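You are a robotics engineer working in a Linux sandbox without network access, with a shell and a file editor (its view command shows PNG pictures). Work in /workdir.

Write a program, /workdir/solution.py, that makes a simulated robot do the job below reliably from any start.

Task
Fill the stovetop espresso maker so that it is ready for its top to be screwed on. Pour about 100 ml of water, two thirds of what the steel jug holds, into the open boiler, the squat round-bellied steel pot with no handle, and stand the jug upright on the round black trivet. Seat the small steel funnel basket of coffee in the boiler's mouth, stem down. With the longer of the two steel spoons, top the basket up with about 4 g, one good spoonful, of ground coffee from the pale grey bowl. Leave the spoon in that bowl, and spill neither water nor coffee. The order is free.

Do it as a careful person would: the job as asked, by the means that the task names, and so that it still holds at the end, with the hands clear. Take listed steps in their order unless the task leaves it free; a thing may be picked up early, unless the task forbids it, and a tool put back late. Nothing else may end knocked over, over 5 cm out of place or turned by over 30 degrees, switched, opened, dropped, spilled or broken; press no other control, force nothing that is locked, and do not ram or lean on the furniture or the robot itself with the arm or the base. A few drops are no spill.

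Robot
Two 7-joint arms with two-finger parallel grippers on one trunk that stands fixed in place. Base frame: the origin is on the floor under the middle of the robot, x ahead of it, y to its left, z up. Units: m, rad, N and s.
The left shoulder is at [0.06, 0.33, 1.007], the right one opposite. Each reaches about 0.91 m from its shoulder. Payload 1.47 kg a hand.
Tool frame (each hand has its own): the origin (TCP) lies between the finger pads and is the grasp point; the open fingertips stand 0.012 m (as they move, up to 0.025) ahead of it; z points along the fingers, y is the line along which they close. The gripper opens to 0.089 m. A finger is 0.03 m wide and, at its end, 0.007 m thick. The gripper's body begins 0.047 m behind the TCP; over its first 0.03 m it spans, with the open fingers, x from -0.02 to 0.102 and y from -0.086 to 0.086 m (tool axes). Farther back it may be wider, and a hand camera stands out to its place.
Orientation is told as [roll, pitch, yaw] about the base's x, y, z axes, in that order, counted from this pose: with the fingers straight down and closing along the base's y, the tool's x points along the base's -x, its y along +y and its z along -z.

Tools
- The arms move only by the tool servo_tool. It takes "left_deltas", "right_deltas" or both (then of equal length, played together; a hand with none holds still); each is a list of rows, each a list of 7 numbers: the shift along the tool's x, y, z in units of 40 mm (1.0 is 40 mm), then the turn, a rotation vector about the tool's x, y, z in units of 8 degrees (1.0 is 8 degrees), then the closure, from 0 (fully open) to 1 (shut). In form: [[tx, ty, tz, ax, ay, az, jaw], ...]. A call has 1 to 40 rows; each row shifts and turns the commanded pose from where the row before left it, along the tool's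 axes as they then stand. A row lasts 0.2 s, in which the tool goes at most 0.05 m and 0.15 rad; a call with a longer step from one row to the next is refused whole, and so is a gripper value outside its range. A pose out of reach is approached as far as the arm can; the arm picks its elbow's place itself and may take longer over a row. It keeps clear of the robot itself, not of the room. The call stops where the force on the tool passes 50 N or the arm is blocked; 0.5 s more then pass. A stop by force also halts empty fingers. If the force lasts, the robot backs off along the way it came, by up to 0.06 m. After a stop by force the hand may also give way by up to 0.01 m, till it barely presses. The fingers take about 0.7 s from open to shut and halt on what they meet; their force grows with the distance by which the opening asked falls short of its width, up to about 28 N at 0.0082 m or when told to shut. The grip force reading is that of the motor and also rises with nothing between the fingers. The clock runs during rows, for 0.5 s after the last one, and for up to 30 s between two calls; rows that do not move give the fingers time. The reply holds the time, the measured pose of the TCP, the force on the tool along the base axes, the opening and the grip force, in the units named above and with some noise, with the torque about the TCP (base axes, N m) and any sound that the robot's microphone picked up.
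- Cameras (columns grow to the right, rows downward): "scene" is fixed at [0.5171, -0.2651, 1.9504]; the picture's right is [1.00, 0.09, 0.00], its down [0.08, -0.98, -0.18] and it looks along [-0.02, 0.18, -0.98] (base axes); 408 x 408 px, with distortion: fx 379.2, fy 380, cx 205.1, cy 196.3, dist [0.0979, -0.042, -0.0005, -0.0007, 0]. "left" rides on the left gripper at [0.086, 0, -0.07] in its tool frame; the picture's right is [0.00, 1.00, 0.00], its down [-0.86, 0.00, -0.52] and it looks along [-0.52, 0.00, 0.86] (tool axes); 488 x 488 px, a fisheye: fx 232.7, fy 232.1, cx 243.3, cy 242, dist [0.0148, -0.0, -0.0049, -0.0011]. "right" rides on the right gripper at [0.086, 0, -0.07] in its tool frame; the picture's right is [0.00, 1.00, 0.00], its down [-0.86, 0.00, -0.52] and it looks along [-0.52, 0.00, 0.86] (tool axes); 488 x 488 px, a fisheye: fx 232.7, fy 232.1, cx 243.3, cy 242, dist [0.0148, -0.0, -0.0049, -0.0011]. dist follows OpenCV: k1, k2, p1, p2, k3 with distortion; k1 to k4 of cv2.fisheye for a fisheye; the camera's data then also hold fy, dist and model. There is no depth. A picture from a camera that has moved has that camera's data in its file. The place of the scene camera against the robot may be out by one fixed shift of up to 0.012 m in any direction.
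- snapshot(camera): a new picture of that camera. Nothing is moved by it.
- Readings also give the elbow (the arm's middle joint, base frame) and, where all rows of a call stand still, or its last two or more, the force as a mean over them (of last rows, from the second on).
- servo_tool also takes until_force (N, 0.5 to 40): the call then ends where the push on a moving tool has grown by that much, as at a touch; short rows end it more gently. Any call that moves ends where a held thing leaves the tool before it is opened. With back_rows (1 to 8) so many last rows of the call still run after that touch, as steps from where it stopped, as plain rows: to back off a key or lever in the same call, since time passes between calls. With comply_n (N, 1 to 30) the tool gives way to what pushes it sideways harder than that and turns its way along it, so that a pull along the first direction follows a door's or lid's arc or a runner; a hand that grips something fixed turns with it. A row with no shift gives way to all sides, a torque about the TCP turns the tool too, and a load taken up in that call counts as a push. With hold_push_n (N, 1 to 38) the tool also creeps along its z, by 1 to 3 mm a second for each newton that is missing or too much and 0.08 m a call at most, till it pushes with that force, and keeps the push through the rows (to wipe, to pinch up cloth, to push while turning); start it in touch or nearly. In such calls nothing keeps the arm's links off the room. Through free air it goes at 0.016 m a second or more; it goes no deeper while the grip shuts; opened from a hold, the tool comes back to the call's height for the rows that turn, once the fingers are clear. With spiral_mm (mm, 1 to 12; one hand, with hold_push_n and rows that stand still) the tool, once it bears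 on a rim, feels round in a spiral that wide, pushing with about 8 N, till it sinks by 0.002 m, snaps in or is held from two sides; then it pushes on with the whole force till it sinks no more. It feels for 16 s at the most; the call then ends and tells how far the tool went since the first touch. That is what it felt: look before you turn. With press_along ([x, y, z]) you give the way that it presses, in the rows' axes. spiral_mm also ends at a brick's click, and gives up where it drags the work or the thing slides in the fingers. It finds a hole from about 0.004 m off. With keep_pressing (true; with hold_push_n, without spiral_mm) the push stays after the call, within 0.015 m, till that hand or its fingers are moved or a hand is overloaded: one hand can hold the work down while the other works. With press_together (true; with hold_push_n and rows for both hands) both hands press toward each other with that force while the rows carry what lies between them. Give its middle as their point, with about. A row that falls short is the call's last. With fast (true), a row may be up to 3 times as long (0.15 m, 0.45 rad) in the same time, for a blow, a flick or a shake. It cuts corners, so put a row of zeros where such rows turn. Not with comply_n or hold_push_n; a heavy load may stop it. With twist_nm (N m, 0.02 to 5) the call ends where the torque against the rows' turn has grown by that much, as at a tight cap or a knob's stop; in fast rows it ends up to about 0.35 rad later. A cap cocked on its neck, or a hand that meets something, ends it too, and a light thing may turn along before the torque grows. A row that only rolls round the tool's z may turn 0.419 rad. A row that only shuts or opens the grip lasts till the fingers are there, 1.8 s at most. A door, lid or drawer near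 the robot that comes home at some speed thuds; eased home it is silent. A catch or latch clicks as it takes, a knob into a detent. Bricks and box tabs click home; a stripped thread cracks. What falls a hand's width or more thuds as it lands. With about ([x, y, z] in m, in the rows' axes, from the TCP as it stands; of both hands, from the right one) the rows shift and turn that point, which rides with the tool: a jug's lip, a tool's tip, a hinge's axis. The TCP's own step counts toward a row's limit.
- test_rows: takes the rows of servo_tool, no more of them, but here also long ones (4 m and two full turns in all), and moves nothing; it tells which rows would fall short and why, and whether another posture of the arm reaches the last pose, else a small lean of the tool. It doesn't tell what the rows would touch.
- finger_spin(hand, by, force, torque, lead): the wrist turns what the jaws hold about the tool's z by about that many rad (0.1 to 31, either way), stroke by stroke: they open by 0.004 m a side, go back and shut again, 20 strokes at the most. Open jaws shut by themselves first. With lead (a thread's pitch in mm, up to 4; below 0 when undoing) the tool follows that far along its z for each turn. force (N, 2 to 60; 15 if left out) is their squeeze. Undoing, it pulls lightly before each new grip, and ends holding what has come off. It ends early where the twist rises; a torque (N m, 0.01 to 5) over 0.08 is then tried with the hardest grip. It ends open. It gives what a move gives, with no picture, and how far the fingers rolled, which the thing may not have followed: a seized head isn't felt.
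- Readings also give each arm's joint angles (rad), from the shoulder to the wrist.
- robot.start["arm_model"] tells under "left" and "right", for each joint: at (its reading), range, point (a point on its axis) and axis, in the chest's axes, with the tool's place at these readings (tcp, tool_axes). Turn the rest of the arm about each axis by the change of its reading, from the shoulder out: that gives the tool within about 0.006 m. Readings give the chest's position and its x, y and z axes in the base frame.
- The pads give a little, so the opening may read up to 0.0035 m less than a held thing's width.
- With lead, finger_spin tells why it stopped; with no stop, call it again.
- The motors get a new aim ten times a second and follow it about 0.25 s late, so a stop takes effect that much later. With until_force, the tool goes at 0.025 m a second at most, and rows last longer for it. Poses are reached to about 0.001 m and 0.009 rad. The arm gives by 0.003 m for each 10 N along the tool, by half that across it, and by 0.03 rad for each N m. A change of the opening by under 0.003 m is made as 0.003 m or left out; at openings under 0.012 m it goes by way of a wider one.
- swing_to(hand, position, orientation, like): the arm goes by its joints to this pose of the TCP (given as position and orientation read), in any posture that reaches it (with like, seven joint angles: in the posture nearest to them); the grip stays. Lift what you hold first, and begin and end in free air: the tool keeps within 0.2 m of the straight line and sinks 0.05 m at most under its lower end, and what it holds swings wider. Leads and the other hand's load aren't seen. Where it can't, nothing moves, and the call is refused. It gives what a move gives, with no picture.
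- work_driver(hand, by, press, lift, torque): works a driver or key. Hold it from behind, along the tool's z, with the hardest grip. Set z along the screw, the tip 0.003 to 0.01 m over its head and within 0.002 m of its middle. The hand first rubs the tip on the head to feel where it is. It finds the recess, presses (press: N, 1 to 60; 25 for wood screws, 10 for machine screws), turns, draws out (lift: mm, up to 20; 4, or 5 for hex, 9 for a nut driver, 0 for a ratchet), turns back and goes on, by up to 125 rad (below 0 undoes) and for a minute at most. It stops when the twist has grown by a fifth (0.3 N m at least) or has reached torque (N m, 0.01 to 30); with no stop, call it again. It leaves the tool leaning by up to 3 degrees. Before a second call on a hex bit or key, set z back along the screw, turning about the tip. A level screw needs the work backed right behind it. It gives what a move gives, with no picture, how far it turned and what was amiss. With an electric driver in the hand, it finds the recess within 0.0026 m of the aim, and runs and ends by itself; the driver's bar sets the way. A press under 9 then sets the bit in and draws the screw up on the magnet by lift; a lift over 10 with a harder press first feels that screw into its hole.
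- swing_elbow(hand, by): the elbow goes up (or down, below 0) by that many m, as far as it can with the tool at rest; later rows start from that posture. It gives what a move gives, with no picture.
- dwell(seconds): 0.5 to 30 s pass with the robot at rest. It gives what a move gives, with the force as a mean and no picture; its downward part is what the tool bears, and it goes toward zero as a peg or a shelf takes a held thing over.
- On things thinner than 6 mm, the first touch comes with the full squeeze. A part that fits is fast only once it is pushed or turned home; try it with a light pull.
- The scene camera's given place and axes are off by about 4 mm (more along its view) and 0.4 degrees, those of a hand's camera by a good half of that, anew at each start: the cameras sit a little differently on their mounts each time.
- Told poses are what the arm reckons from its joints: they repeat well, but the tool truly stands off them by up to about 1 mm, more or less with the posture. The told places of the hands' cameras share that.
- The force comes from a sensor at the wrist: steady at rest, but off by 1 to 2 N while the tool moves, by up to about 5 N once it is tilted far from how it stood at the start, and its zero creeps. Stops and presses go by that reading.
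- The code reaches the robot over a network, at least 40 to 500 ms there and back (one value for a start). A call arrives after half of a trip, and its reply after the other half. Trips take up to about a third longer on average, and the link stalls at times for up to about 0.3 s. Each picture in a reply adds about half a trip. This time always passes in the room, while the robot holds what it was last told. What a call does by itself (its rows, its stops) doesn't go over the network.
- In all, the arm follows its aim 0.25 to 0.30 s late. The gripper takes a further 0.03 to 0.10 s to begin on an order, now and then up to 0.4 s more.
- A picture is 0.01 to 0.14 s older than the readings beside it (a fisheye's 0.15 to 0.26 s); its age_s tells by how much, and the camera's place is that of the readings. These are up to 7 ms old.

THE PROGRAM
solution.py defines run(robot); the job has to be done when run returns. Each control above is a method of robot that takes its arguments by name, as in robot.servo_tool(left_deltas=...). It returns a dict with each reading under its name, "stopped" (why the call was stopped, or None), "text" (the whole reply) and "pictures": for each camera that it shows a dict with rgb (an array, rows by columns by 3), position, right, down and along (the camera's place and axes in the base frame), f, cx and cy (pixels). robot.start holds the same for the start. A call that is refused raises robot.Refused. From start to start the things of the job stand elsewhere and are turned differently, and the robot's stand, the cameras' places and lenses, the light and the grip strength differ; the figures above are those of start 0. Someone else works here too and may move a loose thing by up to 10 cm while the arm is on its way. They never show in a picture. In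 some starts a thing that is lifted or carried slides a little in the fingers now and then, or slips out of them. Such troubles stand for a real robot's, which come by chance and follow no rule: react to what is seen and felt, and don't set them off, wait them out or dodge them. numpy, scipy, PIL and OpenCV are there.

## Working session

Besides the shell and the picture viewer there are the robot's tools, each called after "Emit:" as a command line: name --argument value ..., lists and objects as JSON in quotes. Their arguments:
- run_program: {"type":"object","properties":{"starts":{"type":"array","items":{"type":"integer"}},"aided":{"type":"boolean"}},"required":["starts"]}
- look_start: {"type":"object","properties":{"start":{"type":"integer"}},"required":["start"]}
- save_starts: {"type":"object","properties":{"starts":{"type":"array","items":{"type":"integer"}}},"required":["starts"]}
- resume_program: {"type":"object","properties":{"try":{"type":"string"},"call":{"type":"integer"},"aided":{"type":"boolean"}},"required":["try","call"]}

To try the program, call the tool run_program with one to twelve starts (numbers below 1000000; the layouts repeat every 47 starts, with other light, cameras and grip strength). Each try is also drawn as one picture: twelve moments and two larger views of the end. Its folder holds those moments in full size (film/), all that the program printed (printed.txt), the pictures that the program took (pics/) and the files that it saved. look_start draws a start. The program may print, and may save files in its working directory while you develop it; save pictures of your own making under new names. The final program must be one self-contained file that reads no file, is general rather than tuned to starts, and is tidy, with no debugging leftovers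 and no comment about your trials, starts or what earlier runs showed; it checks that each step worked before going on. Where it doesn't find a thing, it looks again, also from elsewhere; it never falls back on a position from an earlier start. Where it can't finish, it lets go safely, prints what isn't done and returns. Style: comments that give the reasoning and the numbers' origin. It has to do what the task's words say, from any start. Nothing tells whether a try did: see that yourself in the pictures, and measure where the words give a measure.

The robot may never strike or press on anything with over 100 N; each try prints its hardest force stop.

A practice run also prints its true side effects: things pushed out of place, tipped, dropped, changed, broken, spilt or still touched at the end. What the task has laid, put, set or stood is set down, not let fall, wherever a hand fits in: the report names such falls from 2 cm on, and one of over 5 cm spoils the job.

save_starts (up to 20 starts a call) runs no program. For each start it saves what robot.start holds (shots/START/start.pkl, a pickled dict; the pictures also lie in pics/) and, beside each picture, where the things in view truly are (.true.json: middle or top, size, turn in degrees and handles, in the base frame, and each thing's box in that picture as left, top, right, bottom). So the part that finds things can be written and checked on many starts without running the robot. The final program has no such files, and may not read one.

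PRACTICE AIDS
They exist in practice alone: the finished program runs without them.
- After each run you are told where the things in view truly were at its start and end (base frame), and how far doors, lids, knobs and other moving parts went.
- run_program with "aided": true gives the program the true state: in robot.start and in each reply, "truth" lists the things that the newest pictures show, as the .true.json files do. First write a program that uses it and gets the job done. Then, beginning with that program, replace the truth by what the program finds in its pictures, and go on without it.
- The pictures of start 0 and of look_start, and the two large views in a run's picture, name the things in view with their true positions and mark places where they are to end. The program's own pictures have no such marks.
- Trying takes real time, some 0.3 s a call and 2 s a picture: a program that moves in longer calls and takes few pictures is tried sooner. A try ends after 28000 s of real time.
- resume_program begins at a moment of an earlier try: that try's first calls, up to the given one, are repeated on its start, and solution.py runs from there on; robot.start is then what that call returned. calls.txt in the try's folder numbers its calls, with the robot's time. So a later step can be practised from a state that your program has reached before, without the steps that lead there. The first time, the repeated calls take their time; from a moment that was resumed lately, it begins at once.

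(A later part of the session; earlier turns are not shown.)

```bash
cd /workdir; cat src/a_head.py; cat src/c_arm.py
```

```text
"""Fill a stovetop espresso maker: water, funnel basket, one spoonful of coffee.

The hand cameras find every thing by its known outline. Each move is chosen from
several candidates, tried first on a model of the arm. Units: m, rad, N, s.
"""
from collections import namedtuple

import cv2
import numpy as np
from scipy.ndimage import map_coordinates
from scipy.optimize import least_squares
from scipy.spatial.transform import Rotation

DEG = np.pi / 180
X, Y, Z = np.eye(3)

# Heights above the floor and sizes of the things, measured on this kitchen.
COUNTER = 0.910
HOB = 0.912
# A thing's frame lies in the middle of its rim. The jug's x points to its handle; the
# spoon's rim is the edge of its head, and its x points to the tip.
RIM = {'bowl': 0.972, 'basket': 0.972, 'trivet': 0.928, 'jug': 1.020, 'boiler': 0.979, 'spoon': 0.926}
HEADED = ('jug', 'spoon', 'upturned spoon')     # the others are round
UPTURNED_RIM = 0.913        # of a spoon that has fallen on its face
JUG_HEIGHT = RIM['jug'] - COUNTER
SEATED_RIM = 0.981          # of the basket, when its flange lies on the boiler

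# Each thing as upright cylinders to keep clear of: offset along its x, radius, top over its rim.
BULK = {
    'jug': [(0, 0.046, 0), (0.062, 0.022, -0.01)],
    'boiler': [(0, 0.036, 0.002), (0, 0.052, -0.024)],
    'basket': [(0, 0.035, 0)],
    'bowl': [(0, 0.066, 0)],
    'trivet': [(0, 0.096, 0)],
    'spoon': [(offset, 0.025, 0.004) for offset in (0, -0.045, -0.09, -0.135)],
}


class Setback(Exception):
    """A step did not go as it should; it may be tried again."""


# ---------------------------------------------------------------- poses (4 x 4)

def turn(axis, angle):
    return Rotation.from_rotvec(axis * angle).as_matrix()


def heading(bearing):
    return np.array([np.cos(bearing), np.sin(bearing), 0])


def bearing_of(vector):
    return np.arctan2(vector[1], vector[0])


def wrap(angle):
    return (angle + np.pi) % (2 * np.pi) - np.pi


def pose(position, axes=np.eye(3)):
    result = np.eye(4)
    result[:3, :3], result[:3, 3] = axes, position
    return result


def shifted(frame, shift):
    return pose(frame[:3, 3] + shift, frame[:3, :3])


def tilt_of(frame):
    return np.arccos(np.clip(frame[2, 2], -1, 1))


def at_height(frame, height):
    return shifted(frame, Z * (height - frame[2, 3]))


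def hand(bearing, lean=0.0):
    """Axes of a hand that points down, with its camera on the side of `bearing` and its fingertips swung that way by `lean`."""
    return turn(Z, bearing) @ turn(Y, -lean) @ np.diag([1.0, -1.0, -1.0])


def levelled(axes):
    """The nearest axes with which the fingers point along the horizontal."""
    return turn(np.cross(Z, heading(bearing_of(axes[:, 2]))), np.arcsin(axes[2, 2])) @ axes


def blend(first, second, share):
    """The poses `share` of the way between two stacks of poses."""
    between = Rotation.from_matrix(first[..., :3, :3].swapaxes(-1, -2) @ second[..., :3, :3])
    result = first + (second - first) * share
    result[..., :3, :3] = first[..., :3, :3] @ Rotation.from_rotvec(between.as_rotvec() * share).as_matrix()
    return result


def apart(first, second):
    """Distance and angle between poses."""
    cosine = ((first[..., :3, :3] * second[..., :3, :3]).sum((-1, -2)) - 1) / 2
    return np.linalg.norm(first[..., :3, 3] - second[..., :3, 3], axis=-1), np.arccos(np.clip(cosine, -1, 1))


def ways(start, end):
    """Two routes from pose to pose, turning about the vertical either way round.

    The last joint cannot make a full turn, so often only one of them works.
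    """
    angle = wrap(bearing_of(end[:3, 1]) - bearing_of(start[:3, 1]))
    untwisted = pose(end[:3, 3], turn(Z, -angle) @ end[:3, :3])
    steps = [(share, blend(start, untwisted, share)) for share in (0.25, 0.5, 0.75, 1.0)]
    return [[pose(step[:3, 3], turn(Z, whole * share) @ step[:3, :3]) for share, step in steps]
            for whole in (angle, angle - np.copysign(2 * np.pi, angle))]


# ---------------------------------------------------------------- the arms

class Arm:
    """One arm: its newest readings, a model of its joints, and smooth moves."""

    def __init__(self, robot, side):
        self.robot, self.side, self.reply = robot, side, robot.start
        self.outward = 1 if side == 'left' else -1
        self.jaw = 0.0
        self.mount = None   # how its camera is off, once measured
        model = robot.start['arm_model'][side]
        chest, axes = np.array(robot.start['chest position']), np.array(robot.start['chest axes'])
        self.rest = np.array(model['at'])
        self.low, self.high = np.array(model['range']).T
        self.points = chest + np.array(model['point']) @ axes
        self.axes = np.array(model['axis']) @ axes
        self.axes /= np.linalg.norm(self.axes, axis=1, keepdims=True)
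        self.crosses = [np.cross(np.eye(3), axis) for axis in self.axes]
        self.tool = pose(chest + np.array(model['tcp']) @ axes,
                         Rotation.from_matrix((np.array(model['tool_axes']) @ axes).T).as_matrix())
        self.shoulder = self.points[0]

    def read(self, name):
        return np.array(self.reply[f'{self.side}_{name}'], float)

    @property
    def now(self):
        axes = Rotation.from_euler('xyz', self.read('orientation')).as_matrix() @ hand(np.pi)
        return pose(self.read('position'), axes)

    @property
    def gap(self):
        return float(self.read('finger_gap'))

    def away(self, point):
        """The bearing from the shoulder to a point."""
        return bearing_of(point[:2] - self.shoulder[:2])

    # ---- the model; all of it takes stacks of joint angles

    def chain(self, angles):
        """The tool's pose, and each joint's place and axis."""
        count = len(angles)
        spin, shift = np.tile(np.eye(3), (count, 1, 1)), np.zeros((count, 3))
        points, axes = np.empty((2, count, 7, 3))
        for i, cross in enumerate(self.crosses):
            change = (angles[:, i] - self.rest[i])[:, None, None]
            points[:, i], axes[:, i] = spin @ self.points[i] + shift, spin @ self.axes[i]
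            spin = spin @ (np.eye(3) + np.sin(change) * cross + (1 - np.cos(change)) * (cross @ cross))
            shift = points[:, i] - spin @ self.points[i]
        moved = np.tile(np.eye(4), (count, 1, 1))
        moved[:, :3, :3], moved[:, :3, 3] = spin, shift
        return moved @ self.tool, points, axes

    def follow(self, angles, goals, rounds):
        """Go to the goals with the least motion of the joints, as the robot's servo does."""
        for _ in range(rounds):
            tools, points, axes = self.chain(angles)
            twist = Rotation.from_matrix(goals[:, :3, :3] @ tools[:, :3, :3].swapaxes(1, 2)).as_rotvec()
            error = np.hstack([goals[:, :3, 3] - tools[:, :3, 3], twist])
            rates = np.concatenate([np.cross(axes, tools[:, None, :3, 3] - points), axes], 2)
            step = (rates @ np.linalg.solve(rates.swapaxes(1, 2) @ rates + 1e-4 * np.eye(6), error[..., None]))[..., 0]
            angles = angles + step / np.maximum(1, np.abs(step).max(1, keepdims=True) / 0.5)
        return angles

    def postures(self, goals):
        """Five postures for each goal, with the elbow up and more or less to one side."""
        sense = np.sign(self.axes[0, 2])
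        seeds = [[sense * self.away(goal[:3, 3]) - swivel, 0.4, swivel, 1.4, 0, 1.3,
                  -sense * wrap(bearing_of(goal[:3, 1]) + np.pi / 2 - self.away(goal[:3, 3]))]
                 for goal in goals for swivel in (0, -0.5, 0.5, -1.1, 1.1)]
        return wrap(self.follow(np.array(seeds), np.repeat(goals, 5, 0), 14))

    def balls(self, angles, gap, load=()):
        """The hand, its load and the forearm as spheres (x, y, z, radius), fingertips first."""
        tools, points, _ = self.chain(angles)
        fingers = [(0, side * y, z, radius) for y, z, radius in (
            (gap / 2 + 0.004, 0.005, 0.016), (gap / 2 + 0.016, -0.025, 0.02),
            (gap / 4 + 0.043, -0.06, 0.021), (0.025, -0.068, 0.022)) for side in (1, -1)]
        body = [(0, 0, -0.112, 0.058), (0, 0, -0.19, 0.05), (0.086, 0, -0.082, 0.027)]
        held = np.array(fingers + body + list(load))
        links = [points[:, 3] + (points[:, 4] - points[:, 3]) * share for share in (0, 0.35, 0.7, 1)]
        centres = np.concatenate([held[:, :3] @ tools[:, :3, :3].swapaxes(1, 2) + tools[:, None, :3, 3],
                                  np.stack(links, 1)], 1)
        radii = np.tile(np.r_[held[:, 3], [0.07] * 4], (len(angles), 1))
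        return np.concatenate([centres, radii[..., None]], 2)

    def bulk(self, load):
        """The whole arm as it stands now, as spheres. The robot keeps the other wrist 0.23 from the shoulder."""
        angles = self.read('joint angles')[None]
        elbow = self.chain(angles)[1][0, 3]
        return np.vstack([self.balls(angles, self.gap, load)[0], [*self.shoulder, 0.14], [*(self.shoulder + elbow) / 2, 0.11]])

    # ---- real moves

    def rows(self, route):
        """The servo's rows from each pose of a route to the next."""
        steps = np.linalg.solve(route[:-1], route[1:])
        turns = Rotation.from_matrix(steps[:, :3, :3]).as_rotvec()
        return np.column_stack([steps[:, :3, 3] / 0.04, turns / (8 * DEG), np.full(len(steps), self.jaw)]).tolist()

    def reaches(self, route):
        """Whether the robot agrees that the hand can go through these poses. Nothing moves."""
        reply = self.robot.test_rows(**{f'{self.side}_deltas': self.rows(np.array([self.now, *route]))})
        return 'every row is in reach' in reply

    def move(self, route, speed=0.2, spin=0.6, jaw=None, **stops):
        """Go through these poses, easing in and out. Tells whether the move was stopped."""
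        self.jaw = self.jaw if jaw is None else jaw
        route = np.array([self.now, *route])
        distance, angle = apart(route[:-1], route[1:])
        clock = np.r_[0, np.cumsum(np.maximum(distance / speed, angle / spin) + 1e-6)]
        # A row lasts 0.2 s; the first and last two are shorter steps.
        count = int(np.ceil(clock[-1] / 0.2)) + (2 if clock[-1] > 0.2 else 0)
        pace = np.minimum(np.minimum(np.arange(1, count + 1), np.arange(count, 0, -1)), 3)
        places = np.interp(np.cumsum(pace) / pace.sum() * clock[-1], clock, np.arange(len(route)))
        legs = np.minimum(places.astype(int), len(route) - 2)
        steps = [route[0]] + [blend(route[leg], route[leg + 1], place - leg) for leg, place in zip(legs, places)]
        for batch in np.array_split(self.rows(np.array(steps)), int(np.ceil(count / 40))):
            self.reply = self.robot.servo_tool(**{f'{self.side}_deltas': batch.tolist()}, **stops)
            if self.reply['stopped']:
                return True
        return False

    def go(self, route, **pace):
        """A move through free air, which has to arrive."""
        if self.move(route, **pace):
            raise Setback(f'the {self.side} hand was stopped: {self.reply["stopped"]}')
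        distance, angle = apart(self.now, route[-1])
        if distance > 0.008 or angle > 0.05:
            raise Setback(f'the {self.side} hand fell short')

    def feel(self, goal, force, speed=0.012):
        """Creep toward a goal till the push has grown by `force`. Tells whether it touched."""
        return self.move([goal], speed=speed, until_force=force)

    def grip(self, jaw):
        self.jaw = jaw
        self.reply = self.robot.servo_tool(**{f'{self.side}_deltas': [[0] * 6 + [jaw]]})

    def slide(self, goal):
        """Creep to a goal past things close by. Tells whether it got there; one stop may be a mere jolt."""
        for _ in range(2):
            if not self.feel(goal, 2.5, speed=0.025) or apart(self.now, goal)[0] < 0.004:
                return True
        return False

    def choose(self, purpose, plans):
        """The first of the plans that the robot agrees to, from where the hand is."""
        for plan in plans[:10]:
            if self.reaches(plan.route):
                return plan
        raise Setback(f'the {self.side} arm has no way to {purpose}')

    def swing(self, purpose, plans):
        """Go by the joints to the start of the first plan that the robot will swing to. Returns that plan."""
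        for plan in plans[:10]:
            goal = plan.route[0]
            orientation = Rotation.from_matrix(goal[:3, :3] @ hand(np.pi).T).as_euler('xyz')
            try:
                self.reply = self.robot.swing_to(hand=self.side, position=goal[:3, 3].tolist(),
                                                 orientation=orientation.tolist(), like=plan.angles[0].tolist())
            except self.robot.Refused:
                continue
            if self.reply['stopped']:
                raise Setback(f'the {self.side} arm was stopped: {self.reply["stopped"]}')
            return self.choose(purpose, [plan])
        raise Setback(f'the {self.side} arm has no way to {purpose}')

    def lift_force(self, seconds=0.5):
        """The upward force on the hand at rest."""
        self.reply = self.robot.dwell(seconds=seconds)
        return self.read('mean force')[2]
```

```bash
cd /workdir; cat src/b_see.py
```

```text
# ---------------------------------------------------------------- seeing

def ring(radius):
    return radius * np.array([heading(angle) for angle in np.linspace(0, 2 * np.pi, 49)])


def mirrored(line):
    return [line, line * (1, -1, 1)]


def dense(line, count):
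    """A line through these points (x, y, z in mm), evenly divided."""
    line = np.array(line) / 1000
    length = np.r_[0, np.cumsum(np.linalg.norm(np.diff(line, axis=0), axis=1))]
    return np.stack([np.interp(np.linspace(0, length[-1], count), length, axis) for axis in line.T], 1)


def teardrop():
    """The jug's rim: a circle drawn out into the spout, opposite the handle."""
    angles = np.linspace(-180, 180, 61)
    radii = 0.0341 + 0.0085 * np.exp(-(angles / 19) ** 2)
    return -radii[:, None] * np.array([heading(angle * DEG) for angle in angles])


# Edges that show from any side, in each thing's own frame: first those in the plane of its rim, then the rest.
OUTLINE = {
    'jug': ([teardrop()],
            mirrored(dense([(x, 7.7, z) for x, z in ((41, -15), (52, -12.6), (63.5, -15), (73, -22.5), (78, -33), (79, -45))], 11))),
    'boiler': ([ring(0.0333)], []),
    'basket': ([ring(0.0291)], []),
    'bowl': ([ring(0.064)], []),
    'trivet': ([ring(0.090)], []),
    'spoon': (mirrored(dense([(29.5, 0, 0), (29, 6.3, 0), (25.2, 10.3, 0), (18.2, 14.8, 0), (8, 18.8, 0), (-2, 20.1, 0), (-10, 19.6, 0),
                              (-15, 18, 0), (-20.5, 14.6, 0), (-25.3, 10.3, 0), (-31, 3.8, 0)], 25)),
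              mirrored(dense([(-34, 3, 3), (-42, 3, 4), (-65, 3.6, 0.5), (-95, 5, -5), (-135, 6.2, -11.5), (-157, 6, -12.5)], 25))),
}
# On its face, the spoon rests on its tip and the arch of its neck, which lifts the handle by 3 degrees.
OUTLINE['upturned spoon'] = tuple([line * (1, 1, -1) @ turn(Y, 3 * DEG).T for line in lines] for lines in OUTLINE['spoon'])
# The agreement that counts as a find. Speckles and other things' edges reach about 0.3.
SURE = 0.36


def edge_field(rgb, blur):
    """For each pixel, how clearly an edge runs through it and which way: cosine and sine of twice its angle.

    Polished steel may be lighter or darker than what lies behind it, so the sense of an edge is
    left out, and its strength is taken against its surroundings.
    """
    image = cv2.GaussianBlur(rgb.astype(np.float32), (0, 0), 0.6 * blur)
    across, down = cv2.Scharr(image, -1, 1, 0) / 32, cv2.Scharr(image, -1, 0, 1) / 32
    parts = np.stack([down ** 2 - across ** 2, -2 * across * down, across ** 2 + down ** 2], -1).mean(2)
    parts = cv2.GaussianBlur(parts, (0, 0), 0.8 * blur)
    # A slope of one grey level per blur is grain.
    floor = cv2.GaussianBlur(parts[..., 2], (0, 0), 3 * blur) + blur ** -2
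    return parts[..., :2] / (parts[..., 2] + floor)[..., None]


class View:
    """A camera's picture, with its place corrected by the measured `mount` error."""

    def __init__(self, picture, mount=None):
        mount = np.zeros(6) if mount is None else mount
        self.picture = picture
        self.rgb = np.ascontiguousarray(picture['rgb'])
        axes = Rotation.from_matrix([picture['right'], picture['down'], picture['along']]).as_matrix()
        self.position = np.array(picture['position']) + mount[:3] @ axes
        self.axes = Rotation.from_rotvec(mount[3:]).as_matrix() @ axes
        self.focal = np.array([picture['f'], picture['fy']])
        self.centre = np.array([picture['cx'], picture['cy']])
        self.fisheye = len(picture['dist']) == 4
        self.lens = np.r_[np.array(picture['dist'])[3::-1] if self.fisheye else picture['dist'][1::-1], 1]
        self.fields = {}

    def pixels(self, points):
        """Where points appear in the picture."""
        seen = (points - self.position) @ self.axes.T
        across = np.hypot(seen[..., 0], seen[..., 1]) + 1e-9
        out = np.arctan2(across, seen[..., 2]) if self.fisheye else across / seen[..., 2]
        return seen[..., :2] * (out * np.polyval(self.lens, out ** 2) / across)[..., None] * self.focal + self.centre

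    def shows(self, pixels):
        """Whether pixels lie in the picture and, for a hand's camera, in its round image and above the palm."""
        inside = (np.minimum(pixels, len(self.rgb) - 1 - pixels) > 2).all(-1)
        if self.fisheye:
            off = (pixels - self.centre) / self.focal
            inside &= (np.hypot(off[..., 0], off[..., 1]) < 1.12) & (off[..., 1] < 0.6)
        return inside

    def sample(self, points):
        """The colours at a grid of points."""
        return cv2.remap(self.rgb, self.pixels(points).astype(np.float32), None, cv2.INTER_CUBIC)

    def fineness(self, point):
        """Pixels to the metre at a point."""
        return self.focal[0] / np.linalg.norm(point - self.position, axis=-1)

    def support(self, frames, lines, blur):
        """For each pose of an outline: how far the edges agree with it, and how much of it is in view."""
        level = max(0, round(2 * np.log2(blur * self.fineness(frames[0, :3, 3]))))
        if level not in self.fields:
            self.fields[level] = edge_field(self.rgb, 2 ** (level / 2))
        drawn = [self.pixels(line @ frames[:, :3, :3].swapaxes(1, 2) + frames[:, None, :3, 3]) for line in lines]
        middles = np.concatenate([line[:, 1:] + line[:, :-1] for line in drawn], 1) / 2
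        steps = np.concatenate([np.diff(line, axis=1) for line in drawn], 1) @ (1, 1j)
        field = map_coordinates(self.fields[level] @ (1, -1j), (middles[..., 1], middles[..., 0]), order=1)
        shown = self.shows(middles)
        return ((field * steps ** 2).real / np.abs(steps) ** 2 * shown).mean(1), shown.mean(1)

    def colours(self, frame, radius):
        """The colours on a circle in a frame's x-y plane, as far as it is in view."""
        points = ring(radius) @ frame[:3, :3].T + frame[:3, 3]
        return self.sample(points[None])[0, self.shows(self.pixels(points))].astype(float)


def sheet(frame, reach, step):
    """A square grid of points in a frame's x-y plane; columns go along x, rows along y."""
    ticks = np.arange(-round(reach / step), round(reach / step) + 1) * step
    return frame[:3, 3] + ticks[None, :, None] * frame[:3, 0] + ticks[:, None, None] * frame[:3, 1]


def is_coffee(colours):
    """Ground coffee is the only thing here with half as much red again as green, in any light."""
    return (colours[..., 0] > 1.3 * colours[..., 1] + 3) & (colours[..., 0] > 1.6 * colours[..., 2])


def agreement(views, name, frames, blur):
    """How well each pose of a thing fits the views: 0 for chance, about 0.5 for a clear outline."""
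    total = weight = 0
    for view in views:
        support, shown = view.support(frames, sum(OUTLINE[name], []), blur)
        worth = view.fineness(frames[0, :3, 3])
        total, weight = total + worth * support, weight + worth * shown
    # An outline that is mostly out of view proves little.
    return total / np.maximum(weight, 0.6 * max(view.fineness(frames[0, :3, 3]) for view in views))


def fit(views, name, guess, spread, pivot=None, count=400):
    """The pose near a guess that fits the views best, and its agreement.

    `spread` tells how far the thing may have shifted along and turned about the axes of `pivot`.
    A cloud of poses is drawn, and drawn again round its best, on ever sharper edges.
    """
    pivot = guess if pivot is None else pivot
    spread, chance = np.array(spread), np.random.default_rng(0)
    best = np.zeros((1, 6))
    for share, blur in ((1, 3), (0.4, 2), (0.2, 1.4), (0.12, 1), (0.08, 1), (0.05, 1), (0.03, 1), (0.015, 1)):
        tries = np.vstack([best, best[chance.integers(len(best), size=count)] + share * chance.normal(size=(count, 6))])
        motions = np.tile(np.eye(4), (len(tries), 1, 1))
        motions[:, :3, 3] = tries[:, :3] * spread[:3]
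        motions[:, :3, :3] = Rotation.from_rotvec(tries[:, 3:] * spread[3:]).as_matrix()
        frames = pivot @ motions @ np.linalg.solve(pivot, guess)
        scores = agreement(views, name, frames, blur / 1000)
        # Where the edges leave a choice, the smaller change is the likelier.
        order = np.argsort(0.003 * (tries ** 2 * (spread > 0)).sum(1) - scores)
        best = tries[order[:12]]
    return frames[order[0]], scores[order[0]]


def candidates(views, name, middle, reach):
    """The places within reach of `middle`, at its height, whose edges look most like a thing's rim."""
    step = 0.0015
    points = sheet(pose(middle), reach + 0.05, step)
    total, weight = 0, 0
    for view in views:
        # Near views from above count most.
        worth = view.shows(view.pixels(points)) * (view.fineness(points) / view.focal[0]) ** 3 * (view.position[2] - middle[2]) ** 2
        total, weight = total + worth * (edge_field(view.sample(points), 1.2) @ (1, 1j)), weight + worth
    field = total / (weight + 1e-6)
    scores = np.zeros(field.shape)
    for bearing in range(0, 360, 10) if name in HEADED else [0]:
        stamp = np.zeros((131, 131), complex)
        for line in OUTLINE[name][0]:
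            line = dense(line * 1000, 200) @ turn(Z, bearing * DEG).T @ (1, 1j, 0) / step
            cells = np.round(line[1:] + 65 + 65j)
            np.add.at(stamp, (cells.imag.astype(int), cells.real.astype(int)), (np.diff(line) / np.abs(np.diff(line))) ** 2)
        scores = np.maximum(scores, sum(cv2.filter2D(part(field), -1, part(stamp), borderType=cv2.BORDER_CONSTANT) for part in (np.real, np.imag)))
    peaks = (scores == cv2.dilate(scores, np.ones((9, 9)))) & (np.abs(points - middle).max(-1) <= reach)
    return points[peaks][np.argsort(-scores[peaks])]


def has_its_colours(views, name, frame):
    """Tells apart rings of like size: the basket from the boiler, the trivet from the rings on the hob."""
    def colours(radius):
        return np.vstack([view.colours(frame, radius) for view in views] + [np.zeros((1, 3))])

    if name == 'trivet':
        return np.percentile(colours(0.105), 70) > 1.5 * np.percentile(colours(0.086), 40) + 20
    if name == 'bowl':
        return is_coffee(colours(0.035)).mean() > 0.3
    return 'spoon' in name or (is_coffee(colours(0.014)).mean() > 0.4) == (name == 'basket')


def locate(views, name, guess, reach, free, trust):
    """A thing's best pose at the height of a guess, within reach of it and on a place that is `free`, and its agreement.

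    A fit at the guess itself gets `trust` on top.
    """
    def seeing(frame):
        place = frame[:3, 3]
        return sorted((view for view in views if view.shows(view.pixels(place))), key=lambda view: -view.fineness(place))[:5]

    def plausible(frame):
        return seeing(frame) and has_its_colours(seeing(frame), name, frame)

    def best_turned(frame):
        frames = np.array([pose(frame[:3, 3], turn(Z, bearing * DEG)) for bearing in range(0, 360, 3)])
        return fit(seeing(frame), name, frames[agreement(seeing(frame), name, frames, 0.0025).argmax()], spread, count=30)

    # A spoon may lie rolled to one side by some 15 degrees.
    spread = (0.002, 0.002, 0, 8 * DEG * ('spoon' in name), 0, 3 * DEG * (name in HEADED))
    places = [pose(place) for place in candidates(views, name, guess[:3, 3], reach) if free(place)]
    if name in HEADED:
        # The rim alone says less about these, so more places are tried with the whole outline.
        places = [frame for frame, _ in sorted(map(best_turned, filter(plausible, places[:14])), key=lambda pair: -pair[1])]
    found = [(None, 0)]
    for frame in filter(plausible, [guess] + places[:5]):
        fitted, score = fit(seeing(frame), name, frame, spread, count=120)
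        found.append((pose(fitted[:3, 3], turn(Z, bearing_of(fitted[:, 0]))), score + trust * (frame is guess)))
    locate.scores = sorted((round(float(pair[1]), 2) for pair in found[1:]), reverse=True)
    return max(found, key=lambda pair: pair[1])


def mount_error(pictures):
    """How a hand camera really sits: the shift and turn that make its views of the counter agree."""
    views = [View(picture) for picture in pictures]
    step, reach = 0.001, 0.25
    marks = []
    for view in views:
        centre = np.r_[view.position[:2], COUNTER]
        flat = cv2.cvtColor(view.sample(sheet(pose(centre), reach, step)), cv2.COLOR_RGB2GRAY)
        spots, looks = cv2.SIFT_create(1500, contrastThreshold=0.02).detectAndCompute(flat, None)
        # OpenCV's SIFT reports its spots a quarter of a pixel too far along both axes.
        points = np.array([centre + np.r_[(np.array(spot.pt) - 0.25) * step - reach, 0] for spot in spots])
        marks.append((points, looks / np.linalg.norm(looks, axis=1, keepdims=True)))
    pairs = []
    for i, (points, looks) in enumerate(marks):
        for j, (others, other_looks) in enumerate(marks[:i]):
            likeness = looks @ other_looks.T * (np.linalg.norm(points[:, None] - others, axis=2) < 0.02)
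            best = likeness.argmax(1)
            sure = (likeness.max(1) > 0.94) & (likeness.argmax(0)[best] == np.arange(len(best)))
            pairs.append([(k, (spots - views[k].position) @ views[k].axes.T)
                          for k, spots in ((i, points[sure]), (j, others[best[sure]]))])

    def misses(mount):
        def landing(index, rays):
            view = View(pictures[index], mount)
            rays = rays @ view.axes
            return view.position[:2] + rays[:, :2] * (COUNTER - view.position[2]) / rays[:, 2:]
        return np.concatenate([(landing(*first) - landing(*second)).ravel() for first, second in pairs])

    def costs(mount):
        # Misses count less beyond 0.5 mm (speckles off the counter's plane, wrong pairs);
        # the error itself is expected to be some 2 mm and 4 mrad.
        miss = misses(mount) / 0.0005
        return np.r_[miss / (1 + miss ** 2) ** 0.25, mount[:3] / 0.002, mount[3:] / 0.004]

    return least_squares(costs, np.zeros(6), x_scale=1e-3).x
```

```bash
cd /workdir; sed -n 1,480p src/d_job.py
```

```text
# ---------------------------------------------------------------- the job

Option = namedtuple('Option', 'cost route note', defaults=[None])
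Plan = namedtuple('Plan', 'cost route note angles')
# The way of a `point` of a held thing at a `target`. Each step tells how far that point is along a
# bearing from the target's middle and over its rim, and the degrees that the thing's x dips and rolls.
Path = namedtuple('Path', 'target point steps')
Step = namedtuple('Step', 'along up dip roll', defaults=[0])

OPEN_GAP = 0.089
# The opening of the shut fingers when they hold each thing.
HELD_GAP = {'jug': (0.070, 0.087), 'basket': (0.055, 0.0682), 'spoon': (0.0045, 0.018)}
# How far each thing is apt to slide along the tool's axes and to turn about them.
SLACK = {'jug': (0.012, 0.002, 0.006, 3 * DEG, 6 * DEG, 3 * DEG),
         'basket': (0.003, 0.001, 0.003, 1 * DEG, 5 * DEG, 1 * DEG),
         'spoon': (0.002, 0.001, 0.002, 3 * DEG, 2 * DEG, 3 * DEG)}
# What is carried, as spheres (x, y, z, radius) in its own frame.
LOAD = {
    'jug': [(*(0.028 * heading(angle * DEG))[:2], -0.095, 0.016) for angle in range(0, 360, 60)]
    + [(0, 0, -0.03, 0.045), (0.06, 0, -0.045, 0.03)],
    'basket': [(0, 0, -0.005, 0.035), (0, 0, -0.048, 0.012)],
    'spoon': [(0.012, 0, 0.004, 0.018), (-0.012, 0, 0.004, 0.018), (-0.15, 0, -0.003, 0.012)],
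}
# From this height up, a hand's joints may swing it about over everything on the counter.
SAFE_HEIGHT = 1.13

# Where the left hand looks over the counter from (x, y, z, bearing, lean); the right hand mirrors it.
# The views differ in place, bearing and lean, so that they also show how the camera sits.
SURVEY = [(0.42, 0.27, 1.16, -100, 10), (0.54, 0.14, 1.18, -15, 30), (0.37, 0.20, 1.13, 25, 10)]

# The jug is held from the side with one finger through its handle, whose opening spans 0.945
# to 0.995. Should it slide, it hangs on that finger, 0.02 lower; so it is carried with the
# fingers level and its base 0.045 over the boiler. The finger under the spout needs 0.035 over
# the rim. The spout stays 0.01 short of the middle, as the water leaves it forward.
JUG_GRIP_HEIGHT = 0.969
POURING = Path('boiler', (-0.043, 0, 0), [(0.01, 0.155, 0), (0.01, 0.135, -25), (0.01, 0.11, -50),
                                          (0.01, 0.075, -50), (0.01, 0.035, -62), (0.01, 0.035, -86)])
# The first step is beside the trivet, where hand and jug leave it in view of the scene camera.
STANDING = Path('trivet', (0, 0, -JUG_HEIGHT), [(0.15, 0.095, 0), (0, 0.095, 0), (0, 0.04, 0), (0, 0, 0)])
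WATER_ML = 100
JUG_ML = 150    # as 100 ml are two thirds of it
# Degrees of tilt, and the millilitres that stay in this jug at that tilt (measured).
TILTS, KEPT_ML = np.array([(62, 190), (66, 150), (70, 114), (74, 83), (78, 59), (81, 45), (83.5, 35), (86, 26)]).T
NEWTON_PER_ML = 0.00981

# The basket is held from the side with the fingers' upper edge 0.007 under its rim. Should it slip,
# its flange lands on them. This is the hand's pose in the basket's frame, turned so that the first
# step of the path leaves the boiler in view beside the basket.
BASKET_GRIP = pose(-0.007 * Z, hand(50 * DEG, 78 * DEG)) @ pose((-0.015, 0, -0.008))
LODGING = Path('boiler', (0, 0, 0), [(-0.13, 0.085, 0), (0, 0.085, 0), (0, 0.052, 0)])
FLANGE_RADIUS = 0.034
# How far the fingertips are ahead of the TCP when they hold the flange.
FLANGE_TIPS = 0.0185

# The spoon is pinched by its neck. There it arches highest over the hob and is nearly square;
# further back it is flat and rolls over between the pads.
SPOON_GRIP_BACK = 0.060
SPOON_JAW = 0.7
# The coffee lies 0.02 under the bowl's rim. The head goes in steeply, flattens as it goes on, and rises level.
SCOOPING = Path('bowl', (0, 0, 0), [(0, 0.048, 0), (-0.012, 0.018, 40), (-0.004, -0.0155, 40), (0.011, -0.0235, 28),
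                                    (0.017, -0.0135, 15), (0.016, 0.013, 0), (0.005, 0.038, 0)])
# Coffee starts to slide off the tip at about 30 degrees. The last of it needs 70, which a roll
# gives with far less reach than a steeper dip. From the first step, head and basket are seen apart.
TIPPING = Path('boiler', (0.029, 0, 0), [(-0.1, 0.04, 0), (0.016, 0.035, 0), (0.016, 0.02, 0), (0.010, 0.008, 25),
                                         (0.006, 0.007, 45), (0.008, 0.009, 52, -30), (0.012, 0.011, 55, -75), (0.012, 0.022, 55, -75)])
# The head on the coffee and the handle on the rim, with most of the weight inside the bowl.
LEAVING = Path('bowl', (0, 0, 0), [(0.01, 0.048, 0), (0.018, 0.013, 20), (0.018, -0.013, 14)])

# A spoonful lies on the front half of the head and covers nearly all of that; empty, none of it looks brown.
HEAPED = 0.45


def ranked(plans):
    return sorted(plans, key=lambda plan: plan.cost)


def least_cost(plans):
    return min((plan.cost for plan in plans), default=np.inf)


def with_sequel(plans, sequels, count=8):
    """Of the best plans, those from whose end the work can go on, with the cost of that added."""
    return ranked(plan._replace(cost=plan.cost + sequel.cost) for plan in plans[:count] for sequel in sequels(plan)[:1])


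def upturned(spoon):
    return spoon[2, 3] < (RIM['spoon'] + UPTURNED_RIM) / 2


def skewed(spoon, degrees):
    """A spoon's frame after a turn about its neck."""
    return spoon @ pose(-SPOON_GRIP_BACK * X, turn(Z, degrees * DEG)) @ pose(SPOON_GRIP_BACK * X)


class Job:
    def __init__(self, robot):
        self.robot = robot
        self.left, self.right = Arm(robot, 'left'), Arm(robot, 'right')
        self.things = {}            # name: frame, for what stands about
        self.holder = None          # the arm that holds something,
        self.held = None            # that thing's name,
        self.in_hand = None         # its frame in the tool's,
        self.origin = None          # and the frame in which it stood
        self.kept = JUG_ML          # millilitres left by the steepest tilt so far
        self.weighed = 0.0          # millilitres gone by weight
        self.lodged = False         # the basket lies in the boiler's mouth
        self.fit_to_scoop = False   # the spoon was last taken in a grip that can scoop
        self.tipped = False         # the spoon has been tipped over the basket
        self.lost = None            # what has left the fingers, or was not where it should be
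        self.variety = 0.0          # how much chance adds to a plan's cost, so that a new try goes another way
        self.chance = np.random.default_rng(0)

    def other(self, arm):
        return self.left if arm is self.right else self.right

    # ---- planning

    def distances(self, balls, touching):
        """From spheres (x, y, z, radius) to each standing thing that they may not touch."""
        found = []
        for name, thing in self.things.items():
            for offset, radius, top in BULK[name] if name not in touching else []:
                aside = np.linalg.norm(balls[..., :2] - thing[:2, 3] - offset * thing[:2, 0], axis=-1) - radius
                above = balls[..., 2] - thing[2, 3] - top
                found.append(np.hypot(aside.clip(0), above.clip(0)) + np.maximum(aside, above).clip(None, 0) - balls[..., 3])
        return found

    def clearances(self, arm, balls, touching):
        """For an arm's stacks of spheres, the least distance to each obstacle."""
        centres, radii = balls[..., :3], balls[..., 3]
        # Jars and pans stand well behind the things of the job; none of them is higher than 1.15.
        places = {self.held: self.origin, **self.things}
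        back = max([0.7] + [places[name][0, 3] + BULK[name][0][1] for name in BULK if name in places]) + 0.1
        gaps = self.distances(balls, touching) + [np.maximum(back - centres[..., 0], centres[..., 2] - 1.15) - radii]
        # Cups stand to the left of the hob.
        gaps.append(np.max([0.5 - centres[..., 0], 0.57 - centres[..., 1], centres[..., 2] - 0.97], 0) - radii)
        # The fingers may go down to the counter, the rest may not.
        gaps.append(centres[..., 4:, 2] - radii[..., 4:] - HOB)
        other = self.other(arm)
        load = self.load(self.held, self.in_hand) if other is self.holder else []
        gaps.append(np.min([np.linalg.norm(centres - ball[:3], axis=-1) - radii - ball[3] - 0.02 for ball in other.bulk(load)], 0))
        return np.stack([gap.min(-1) for gap in gaps], -1)

    @staticmethod
    def load(name, in_hand):
        return [(*(in_hand @ (x, y, z, 1))[:3], radius) for x, y, z, radius in LOAD[name]]

    def plans(self, arm, options, swing=False, start=None, gap=OPEN_GAP, load=(), touching=()):
        """The options that the arm can follow, best first.

        With `swing` the arm first goes by its joints to the start of a route, in a posture of
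        its choice; else it sets out from where it is, or from the joint angles `start`.
        """
        if not options:
            return []
        routes = np.array([option.route for option in options])
        start = arm.read('joint angles') if start is None else start
        if swing:
            angles = arm.postures(routes[:, 0])
            routes = np.repeat(routes, len(angles) // len(options), 0)
            trail = [start + (angles - start) * share for share in np.linspace(0, 1, 6)]
        else:
            angles = np.tile(start, (len(options), 1))
            routes = np.concatenate([arm.chain(angles)[0][:, None], routes], 1)
            trail = [angles]
        first, miss = len(trail) - 1, apart(arm.chain(angles)[0], routes[:, 0])[0]
        for leg in range(routes.shape[1] - 1):
            distance, angle = apart(routes[:, leg], routes[:, leg + 1])
            count = int(max(distance.max() / 0.05, angle.max() / 0.3)) + 1
            for step in range(count):
                goals = blend(routes[:, leg], routes[:, leg + 1], (step + 1) / count)
                angles = arm.follow(angles, goals, 3)
                distance, angle = apart(arm.chain(angles)[0], goals)
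                miss = np.maximum(miss, distance + 0.1 * angle)
                trail.append(angles)
        trail = np.stack(trail, 1)

        def least(margins):
            """Margins are shares of a comfortable one. What is too tight at the start only must not get worse."""
            return margins[:, 1:].min(1) - (margins[:, 0] - 0.05).clip(None, 0)

        # The elbow is straight at 0.4 rad, and the arm gets in its own way with the elbow or
        # the wrist folded beyond about 2.8 rad.
        low, high = arm.low + 0.05, arm.high - 0.05
        low[3], high[3], high[5] = 0.62, 2.75, 2.6
        joints = least(np.minimum(trail - low, high - trail) / 0.35)
        able = np.flatnonzero((miss < 0.002) & (joints.min(1) > 0))
        if not len(able):
            return []
        balls = arm.balls(trail[able].reshape(-1, 7), gap, load)
        room = least(self.clearances(arm, balls, touching).reshape(len(able), trail.shape[1], -1) / 0.03)
        margins = np.hstack([joints[able], room])
        travel = np.abs(np.diff(trail[able], axis=1)).max(2).sum(1)
        # A swivelled shoulder brings the elbow down, so that counts against a route too.
        costs = ((1 - margins).clip(0) ** 2).sum(1) + 0.05 * travel + 0.1 * np.abs(trail[able, :, 2]).max(1)
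        # Near a straight wrist the servo may go either way round, so the model cannot be trusted there.
        costs += 2 * (1 - np.abs(trail[able, first:, 5]).min(1) / 0.45).clip(0) ** 2
        costs += self.chance.uniform(0, self.variety, len(costs))
        found = []
        for index, cost, margin in zip(able, costs, margins.min(1)):
            option = options[index * len(options) // len(routes)]
            if margin > 0:
                found.append(Plan(option.cost + cost, option.route, option.note, trail[index, first:]))
        return ranked(found)

    @staticmethod
    def overhead(arm, frame, height=SAFE_HEIGHT):
        """A pose raised to `height`, and drawn in as far as the arm needs to reach it."""
        raised = at_height(frame, max(height, frame[2, 3]))
        # The wrist lies 0.26 behind the TCP and easily gets 0.66 from the shoulder.
        wrist = raised[:3, 3] - 0.26 * raised[:3, 2] - arm.shoulder
        excess = np.hypot(*wrist[:2]) - np.sqrt(0.66 ** 2 - wrist[2] ** 2)
        return shifted(raised, -max(excess, 0) * heading(bearing_of(wrist)))

    def poses(self, path, bearing, in_hand=None):
        """The hand's poses for a path."""
        in_hand = self.in_hand if in_hand is None else in_hand
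        found = []
        for along, up, dip, roll in (Step(*step) for step in path.steps):
            axes = turn(Z, bearing) @ turn(Y, dip * DEG) @ turn(X, roll * DEG) @ in_hand[:3, :3].T
            if path.point == POURING.point or (path is STANDING and len(found) < 2):
                axes = levelled(axes)
            place = self.things[path.target][:3, 3] + along * heading(bearing) + up * Z
            found.append(pose(place - axes @ (in_hand @ (*path.point, 1))[:3], axes))
        return found

    def deliveries(self, arm, name, in_hand, path, start=None):
        """Plans to lift a held thing, carry it to a path and go through that, from any bearing."""
        start = arm.read('joint angles') if start is None else start
        now = arm.chain(start[None])[0][0]
        facing = bearing_of((now @ in_hand)[:, 0])
        first = self.poses(path, facing, in_hand)[0]
        lifted = self.overhead(arm, pose(now[:3, 3], first[:3, :3]), first[2, 3])
        options = []
        for bearing in np.arange(0, 360, 15) * DEG:
            poses = self.poses(path, bearing, in_hand)
            options += [Option(0, [lifted, *way, *poses[1:]], bearing) for way in ways(lifted, poses[0])]
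        return self.plans(arm, options, start=start, gap=np.mean(HELD_GAP[name]), load=self.load(name, in_hand),
                          touching=[name, path.target])

    # ---- free hands

    def rise(self, arm):
        if arm.now[2, 3] < SAFE_HEIGHT - 0.01:
            arm.go([self.overhead(arm, arm.now, arm.now[2, 3] + 0.06), self.overhead(arm, arm.now)], speed=0.15)
        # Half-shut fingers would be in the camera's way.
        if arm.jaw and arm is not self.holder:
            arm.grip(0.0)

    def park(self, arm):
        """Take an empty hand out to its side, clear of the counter and of the other arm's work."""
        spot = np.array([0.30, 0.48 * arm.outward, 1.22])
        if arm is not self.holder and np.linalg.norm(arm.now[:3, 3] - spot) > 0.02:
            self.rise(arm)
            options = [Option(0, [pose(spot, hand(bearing * DEG))]) for bearing in range(0, 360, 30)]
            arm.swing('park', self.plans(arm, options, swing=True))

    def either_arm(self, purpose, plans):
        """Swing an arm to the start of its best plan, and return both. One that is out over the counter has the first try."""
        for arm in sorted((self.left, self.right), key=lambda arm: arm.now[1, 3] * arm.outward):
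            self.park(self.other(arm))
            self.rise(arm)
            found = plans(arm)
            if found:
                return arm, arm.swing(purpose, found)
        raise Setback(f'there is no way to {purpose}')

    # ---- looking

    def view(self, arm=None):
        """A new picture from a hand, or else from the scene camera."""
        camera = arm.side if arm else 'scene'
        return View(self.robot.snapshot(camera=camera)['pictures'][camera], arm and arm.mount)

    def tour(self, arm, shift):
        """Views of the whole counter from an empty hand. The first tour also measures how its camera sits."""
        self.park(self.other(arm))
        self.rise(arm)
        pictures = []
        for x, y, z, bearing, lean in SURVEY:
            spot = pose((x + shift, (y - shift) * arm.outward, z), hand(bearing * DEG * arm.outward, lean * DEG))
            plans = self.plans(arm, [Option(0, [spot])], swing=True)
            if plans:
                arm.swing('look round', plans)
                pictures.append(self.view(arm).picture)
        if arm.mount is None:
            arm.mount = mount_error([self.robot.start['pictures'][arm.side]] + pictures)
        return [View(picture, arm.mount) for picture in pictures]

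    def find(self, name, views, guess, reach):
        """A thing's likeliest frame within reach of a guess, and how well it agrees."""
        def free(place):
            near = [other for other, thing in self.things.items() if np.linalg.norm(thing[:2, 3] - place[:2]) < 0.055]
            # The shorter spoon lies with the cups, beyond the left edge of this area.
            return 0.25 < place[0] < 0.97 and abs(place[1]) < 0.55 and set(near) <= {name, 'trivet'}

        shape = name
        if name == 'boiler' and self.lodged:
            shape = 'basket'
        elif name == 'spoon' and upturned(guess):
            shape = 'upturned spoon'
        # A thing is seldom moved, so a fit where it last stood needs less proof.
        return locate(views, shape, guess, reach, free, trust=0.08 * self.known(name))

    def known(self, name):
        return name in self.things and name != self.lost

    def survey(self):
        """Find all that is not in a hand, anywhere on the counter; what is missed is sought from other places."""
        guesses = {name: self.things.get(name, pose((0.6, 0, RIM[name]))) for name in RIM
                   if name != self.held and not (name == 'basket' and self.lodged)}
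        views = []
        # With more views a chance fit gets rarer, so a weaker one will do; a close look tests it before any grip.
        for shift, enough in ((0, SURE), (0.08, SURE - 0.02), (-0.08, SURE - 0.05)):
            for arm in (self.left, self.right):
                views += [self.view(arm)] if arm is self.holder else self.tour(arm, shift)
            for name, guess in list(guesses.items()):
                heights = (RIM[name], UPTURNED_RIM) if name == self.lost == 'spoon' else (guess[2, 3],)
                fits = [self.find(name, views, at_height(guess, height), 0.2 if self.known(name) else 0.5) for height in heights]
                frame, score = max(fits, key=lambda pair: pair[1])
                if score > (SURE if self.known(name) else enough):
                    self.things[name] = frame
                    del guesses[name]
            if not guesses:
                self.lost = None
                return
        # What has been seen before may merely be hidden now; each step takes its own close look.
        if set(guesses) - set(self.things):
            raise Setback(f'the {" and the ".join(guesses)} cannot be found')

    def stayed(self, name, view, needed=True):
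        """Find a thing again, which someone may have moved by 0.1. Tells whether it is still in its place."""
        old = self.things[name]
        new, score = self.find(name, [view], old, 0.13)
        distance, angle = apart(old, new) if score > 0 else (0, 0)
        elsewhere = distance > 0.025 or angle > 25 * DEG
        # To believe a single view that a thing is elsewhere takes more than a bare find.
        if score < SURE + 0.07 * elsewhere:
            if needed:
                self.lost = name
                raise Setback(f'the {name} is not to be seen where it was')
            return True
        # The scene camera may be off by 0.02, so it only corrects a place that has clearly changed.
        if view.fisheye or elsewhere:
            self.things[name] = new
        return apart(old, self.things[name])[0] < 0.012 and angle < 10 * DEG

    def approach(self, arm, name, plans, jaw=0.0):
        """Bring an empty hand close to a thing, and return the rest of its route, aimed by a last look.

        `plans` gives the ways to a frame of the thing: the pose to swing to, the pose close by, the grip.
        """
        self.park(self.other(arm))
        # Of three looks on the way, the last has to show the thing. Only the spoon may be hidden by the fingers then.
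        proof = 0 if name == 'spoon' else 2
        for _ in range(4):
            self.rise(arm)
            planned = self.things[name]
            plan = arm.swing(f'take the {name}', plans(planned))
            for look, step in enumerate((blend(plan.route[0], plan.route[1], 0.5), plan.route[1], None)):
                if not self.stayed(name, self.view(arm), needed=look == proof):
                    break
                if step is None:
                    return [self.things[name] @ np.linalg.solve(planned, step) for step in plan.route[1:]]
                arm.go([step], jaw=jaw if look else 0.0)
        raise Setback(f'the {name} does not stay in its place')

    # ---- holding

    def take(self, arm, name):
        """Shut the fingers on a thing."""
        arm.grip(1.0)
        self.holder, self.held, self.origin = arm, name, self.things.pop(name)
        self.in_hand = np.linalg.solve(arm.now, self.origin)
        self.carry([])

    def holds(self):
        least, most = HELD_GAP[self.held]
        return least < self.holder.gap < most

    def carry(self, route, **pace):
        if route:
            self.holder.go(route, **pace)
        if not self.holds():
            raise Setback(f'the {self.held} is not in the fingers (opening {self.holder.gap:.3f})')

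    def inspect(self, enough=SURE / 2):
        """See how the held thing lies in the fingers now. Returns the view."""
        arm, view = self.holder, self.view(self.holder)
        frame, score = fit([view], self.held, arm.now @ self.in_hand, SLACK[self.held], arm.now, count=800)
        self.score = score
        if score < enough:
            raise Setback(f'the {self.held} is not to be seen in the fingers')
        # The pads and the counter have set the spoon's pose more exactly than its reflections let it be seen.
        if self.held != 'spoon':
            self.in_hand = np.linalg.solve(arm.now, frame)
        return view

    def deliver(self, purpose, path, step=0, sequel=None):
        """Carry what is held to a step of a path, and check the target from there. Returns the path's bearing."""
        arm, name = self.holder, self.held
        self.park(self.other(arm))
        for _ in range(3):
            self.inspect()
            plans = self.deliveries(arm, name, self.in_hand, path)
            if sequel:
                plans = with_sequel(plans, lambda plan: self.deliveries(arm, name, self.in_hand, sequel, plan.angles[-1]))
            plan = arm.choose(purpose, plans)
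            self.carry(plan.route[:1], speed=0.08, spin=0.3)
            self.carry(plan.route[1:5], speed=0.12, spin=0.45)
            self.carry(plan.route[5:5 + step], speed=0.08, spin=0.3)
            view = self.inspect()
            # The jug hides the trivet from the hand's camera; the scene camera is right above it.
            if self.stayed(path.target, self.view() if path is STANDING else view):
                return plan.note
        raise Setback(f'the {path.target} does not stay in its place')

    def set_down(self, down):
        """Lower what is held till it stands. A stop by force can be a mere jolt, so press once to be sure."""
        arm = self.holder
        for _ in range(4):
            if not arm.feel(shifted(down, -0.01 * Z), 3):
                break
            touching = arm.lift_force()
            arm.go([shifted(arm.now, -0.0015 * Z)])
            print('press', round(arm.lift_force() - touching, 2), round(arm.now[2, 3] - down[2, 3], 4))
            if arm.lift_force() - touching > 1:
                return
        raise Setback(f'the {self.held} found nothing to stand on')

    def release(self, height, jaw=0.0):
        """Let go of a thing whose rim is then at `height`."""
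        frame = self.holder.now @ self.in_hand
        self.holder.grip(jaw)
        self.things[self.held] = pose((*frame[:2, 3], height), turn(Z, bearing_of(frame[:, 0])))
        self.holder = self.held = None

    # ---- water

    def hook_plans(self, jugs):
        """Ways to take the jug from either side, for each of its frames, that lead on to the pour."""
        options = []
        for jug in jugs:
            for side in (1, -1):
                # Leaning further, the wrist would come too near the counter.
                axes = hand(bearing_of(jug[:, 0]) + side * np.pi / 2, 82 * DEG)
                # The spout makes the body reach further on its side.
                grip = pose(jug[:3, 3] - 0.003 * jug[:3, 0] + (JUG_GRIP_HEIGHT - RIM['jug']) * Z, axes)
                before = shifted(grip, -0.07 * axes[:, 2])
                options.append(Option(0, [at_height(before, SAFE_HEIGHT), before, grip], jug))
        return with_sequel(
            self.plans(self.right, options, swing=True, touching=['jug']),
            lambda plan: self.deliveries(self.right, 'jug', np.linalg.solve(plan.route[-1], plan.note), POURING, plan.angles[-1]))

    def turn_jug(self):
        """Take the jug from above and turn it, just clear of the counter, so that its handle can be hooked."""
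        arm, lift = self.right, 0.012 * Z

        def hooks(jug):
            return self.hook_plans([pose(jug[:3, 3], turn(Z, bearing * DEG)) for bearing in range(0, 360, 20)])

        def turns(angles, in_hand, goals):
            now = shifted(arm.chain(angles[None])[0][0], lift)
            options = [Option(goal.cost, [now, *way]) for goal in goals
                       for way in ways(now, shifted(goal.note @ np.linalg.inv(in_hand), lift))]
            return self.plans(arm, options, start=angles, load=self.load('jug', in_hand)[-2:], touching=['jug'])

        def plans(jug):
            # The rim stays 0.005 under the palm.
            grips = [pose(jug[:3, 3] - 0.042 * Z, hand(bearing_of(jug[:, 0]) + facing)) for facing in (0, np.pi)]
            options = [Option(0, [self.overhead(arm, grip), shifted(grip, 0.085 * Z), grip]) for grip in grips]
            goals = hooks(jug)
            return with_sequel(self.plans(arm, options, swing=True, touching=['jug']),
                               lambda plan: turns(plan.angles[-1], np.linalg.solve(plan.route[-1], jug), goals))

        above, grip = self.approach(arm, 'jug', plans)
        arm.go([above], speed=0.05)
        if not arm.slide(grip):
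```

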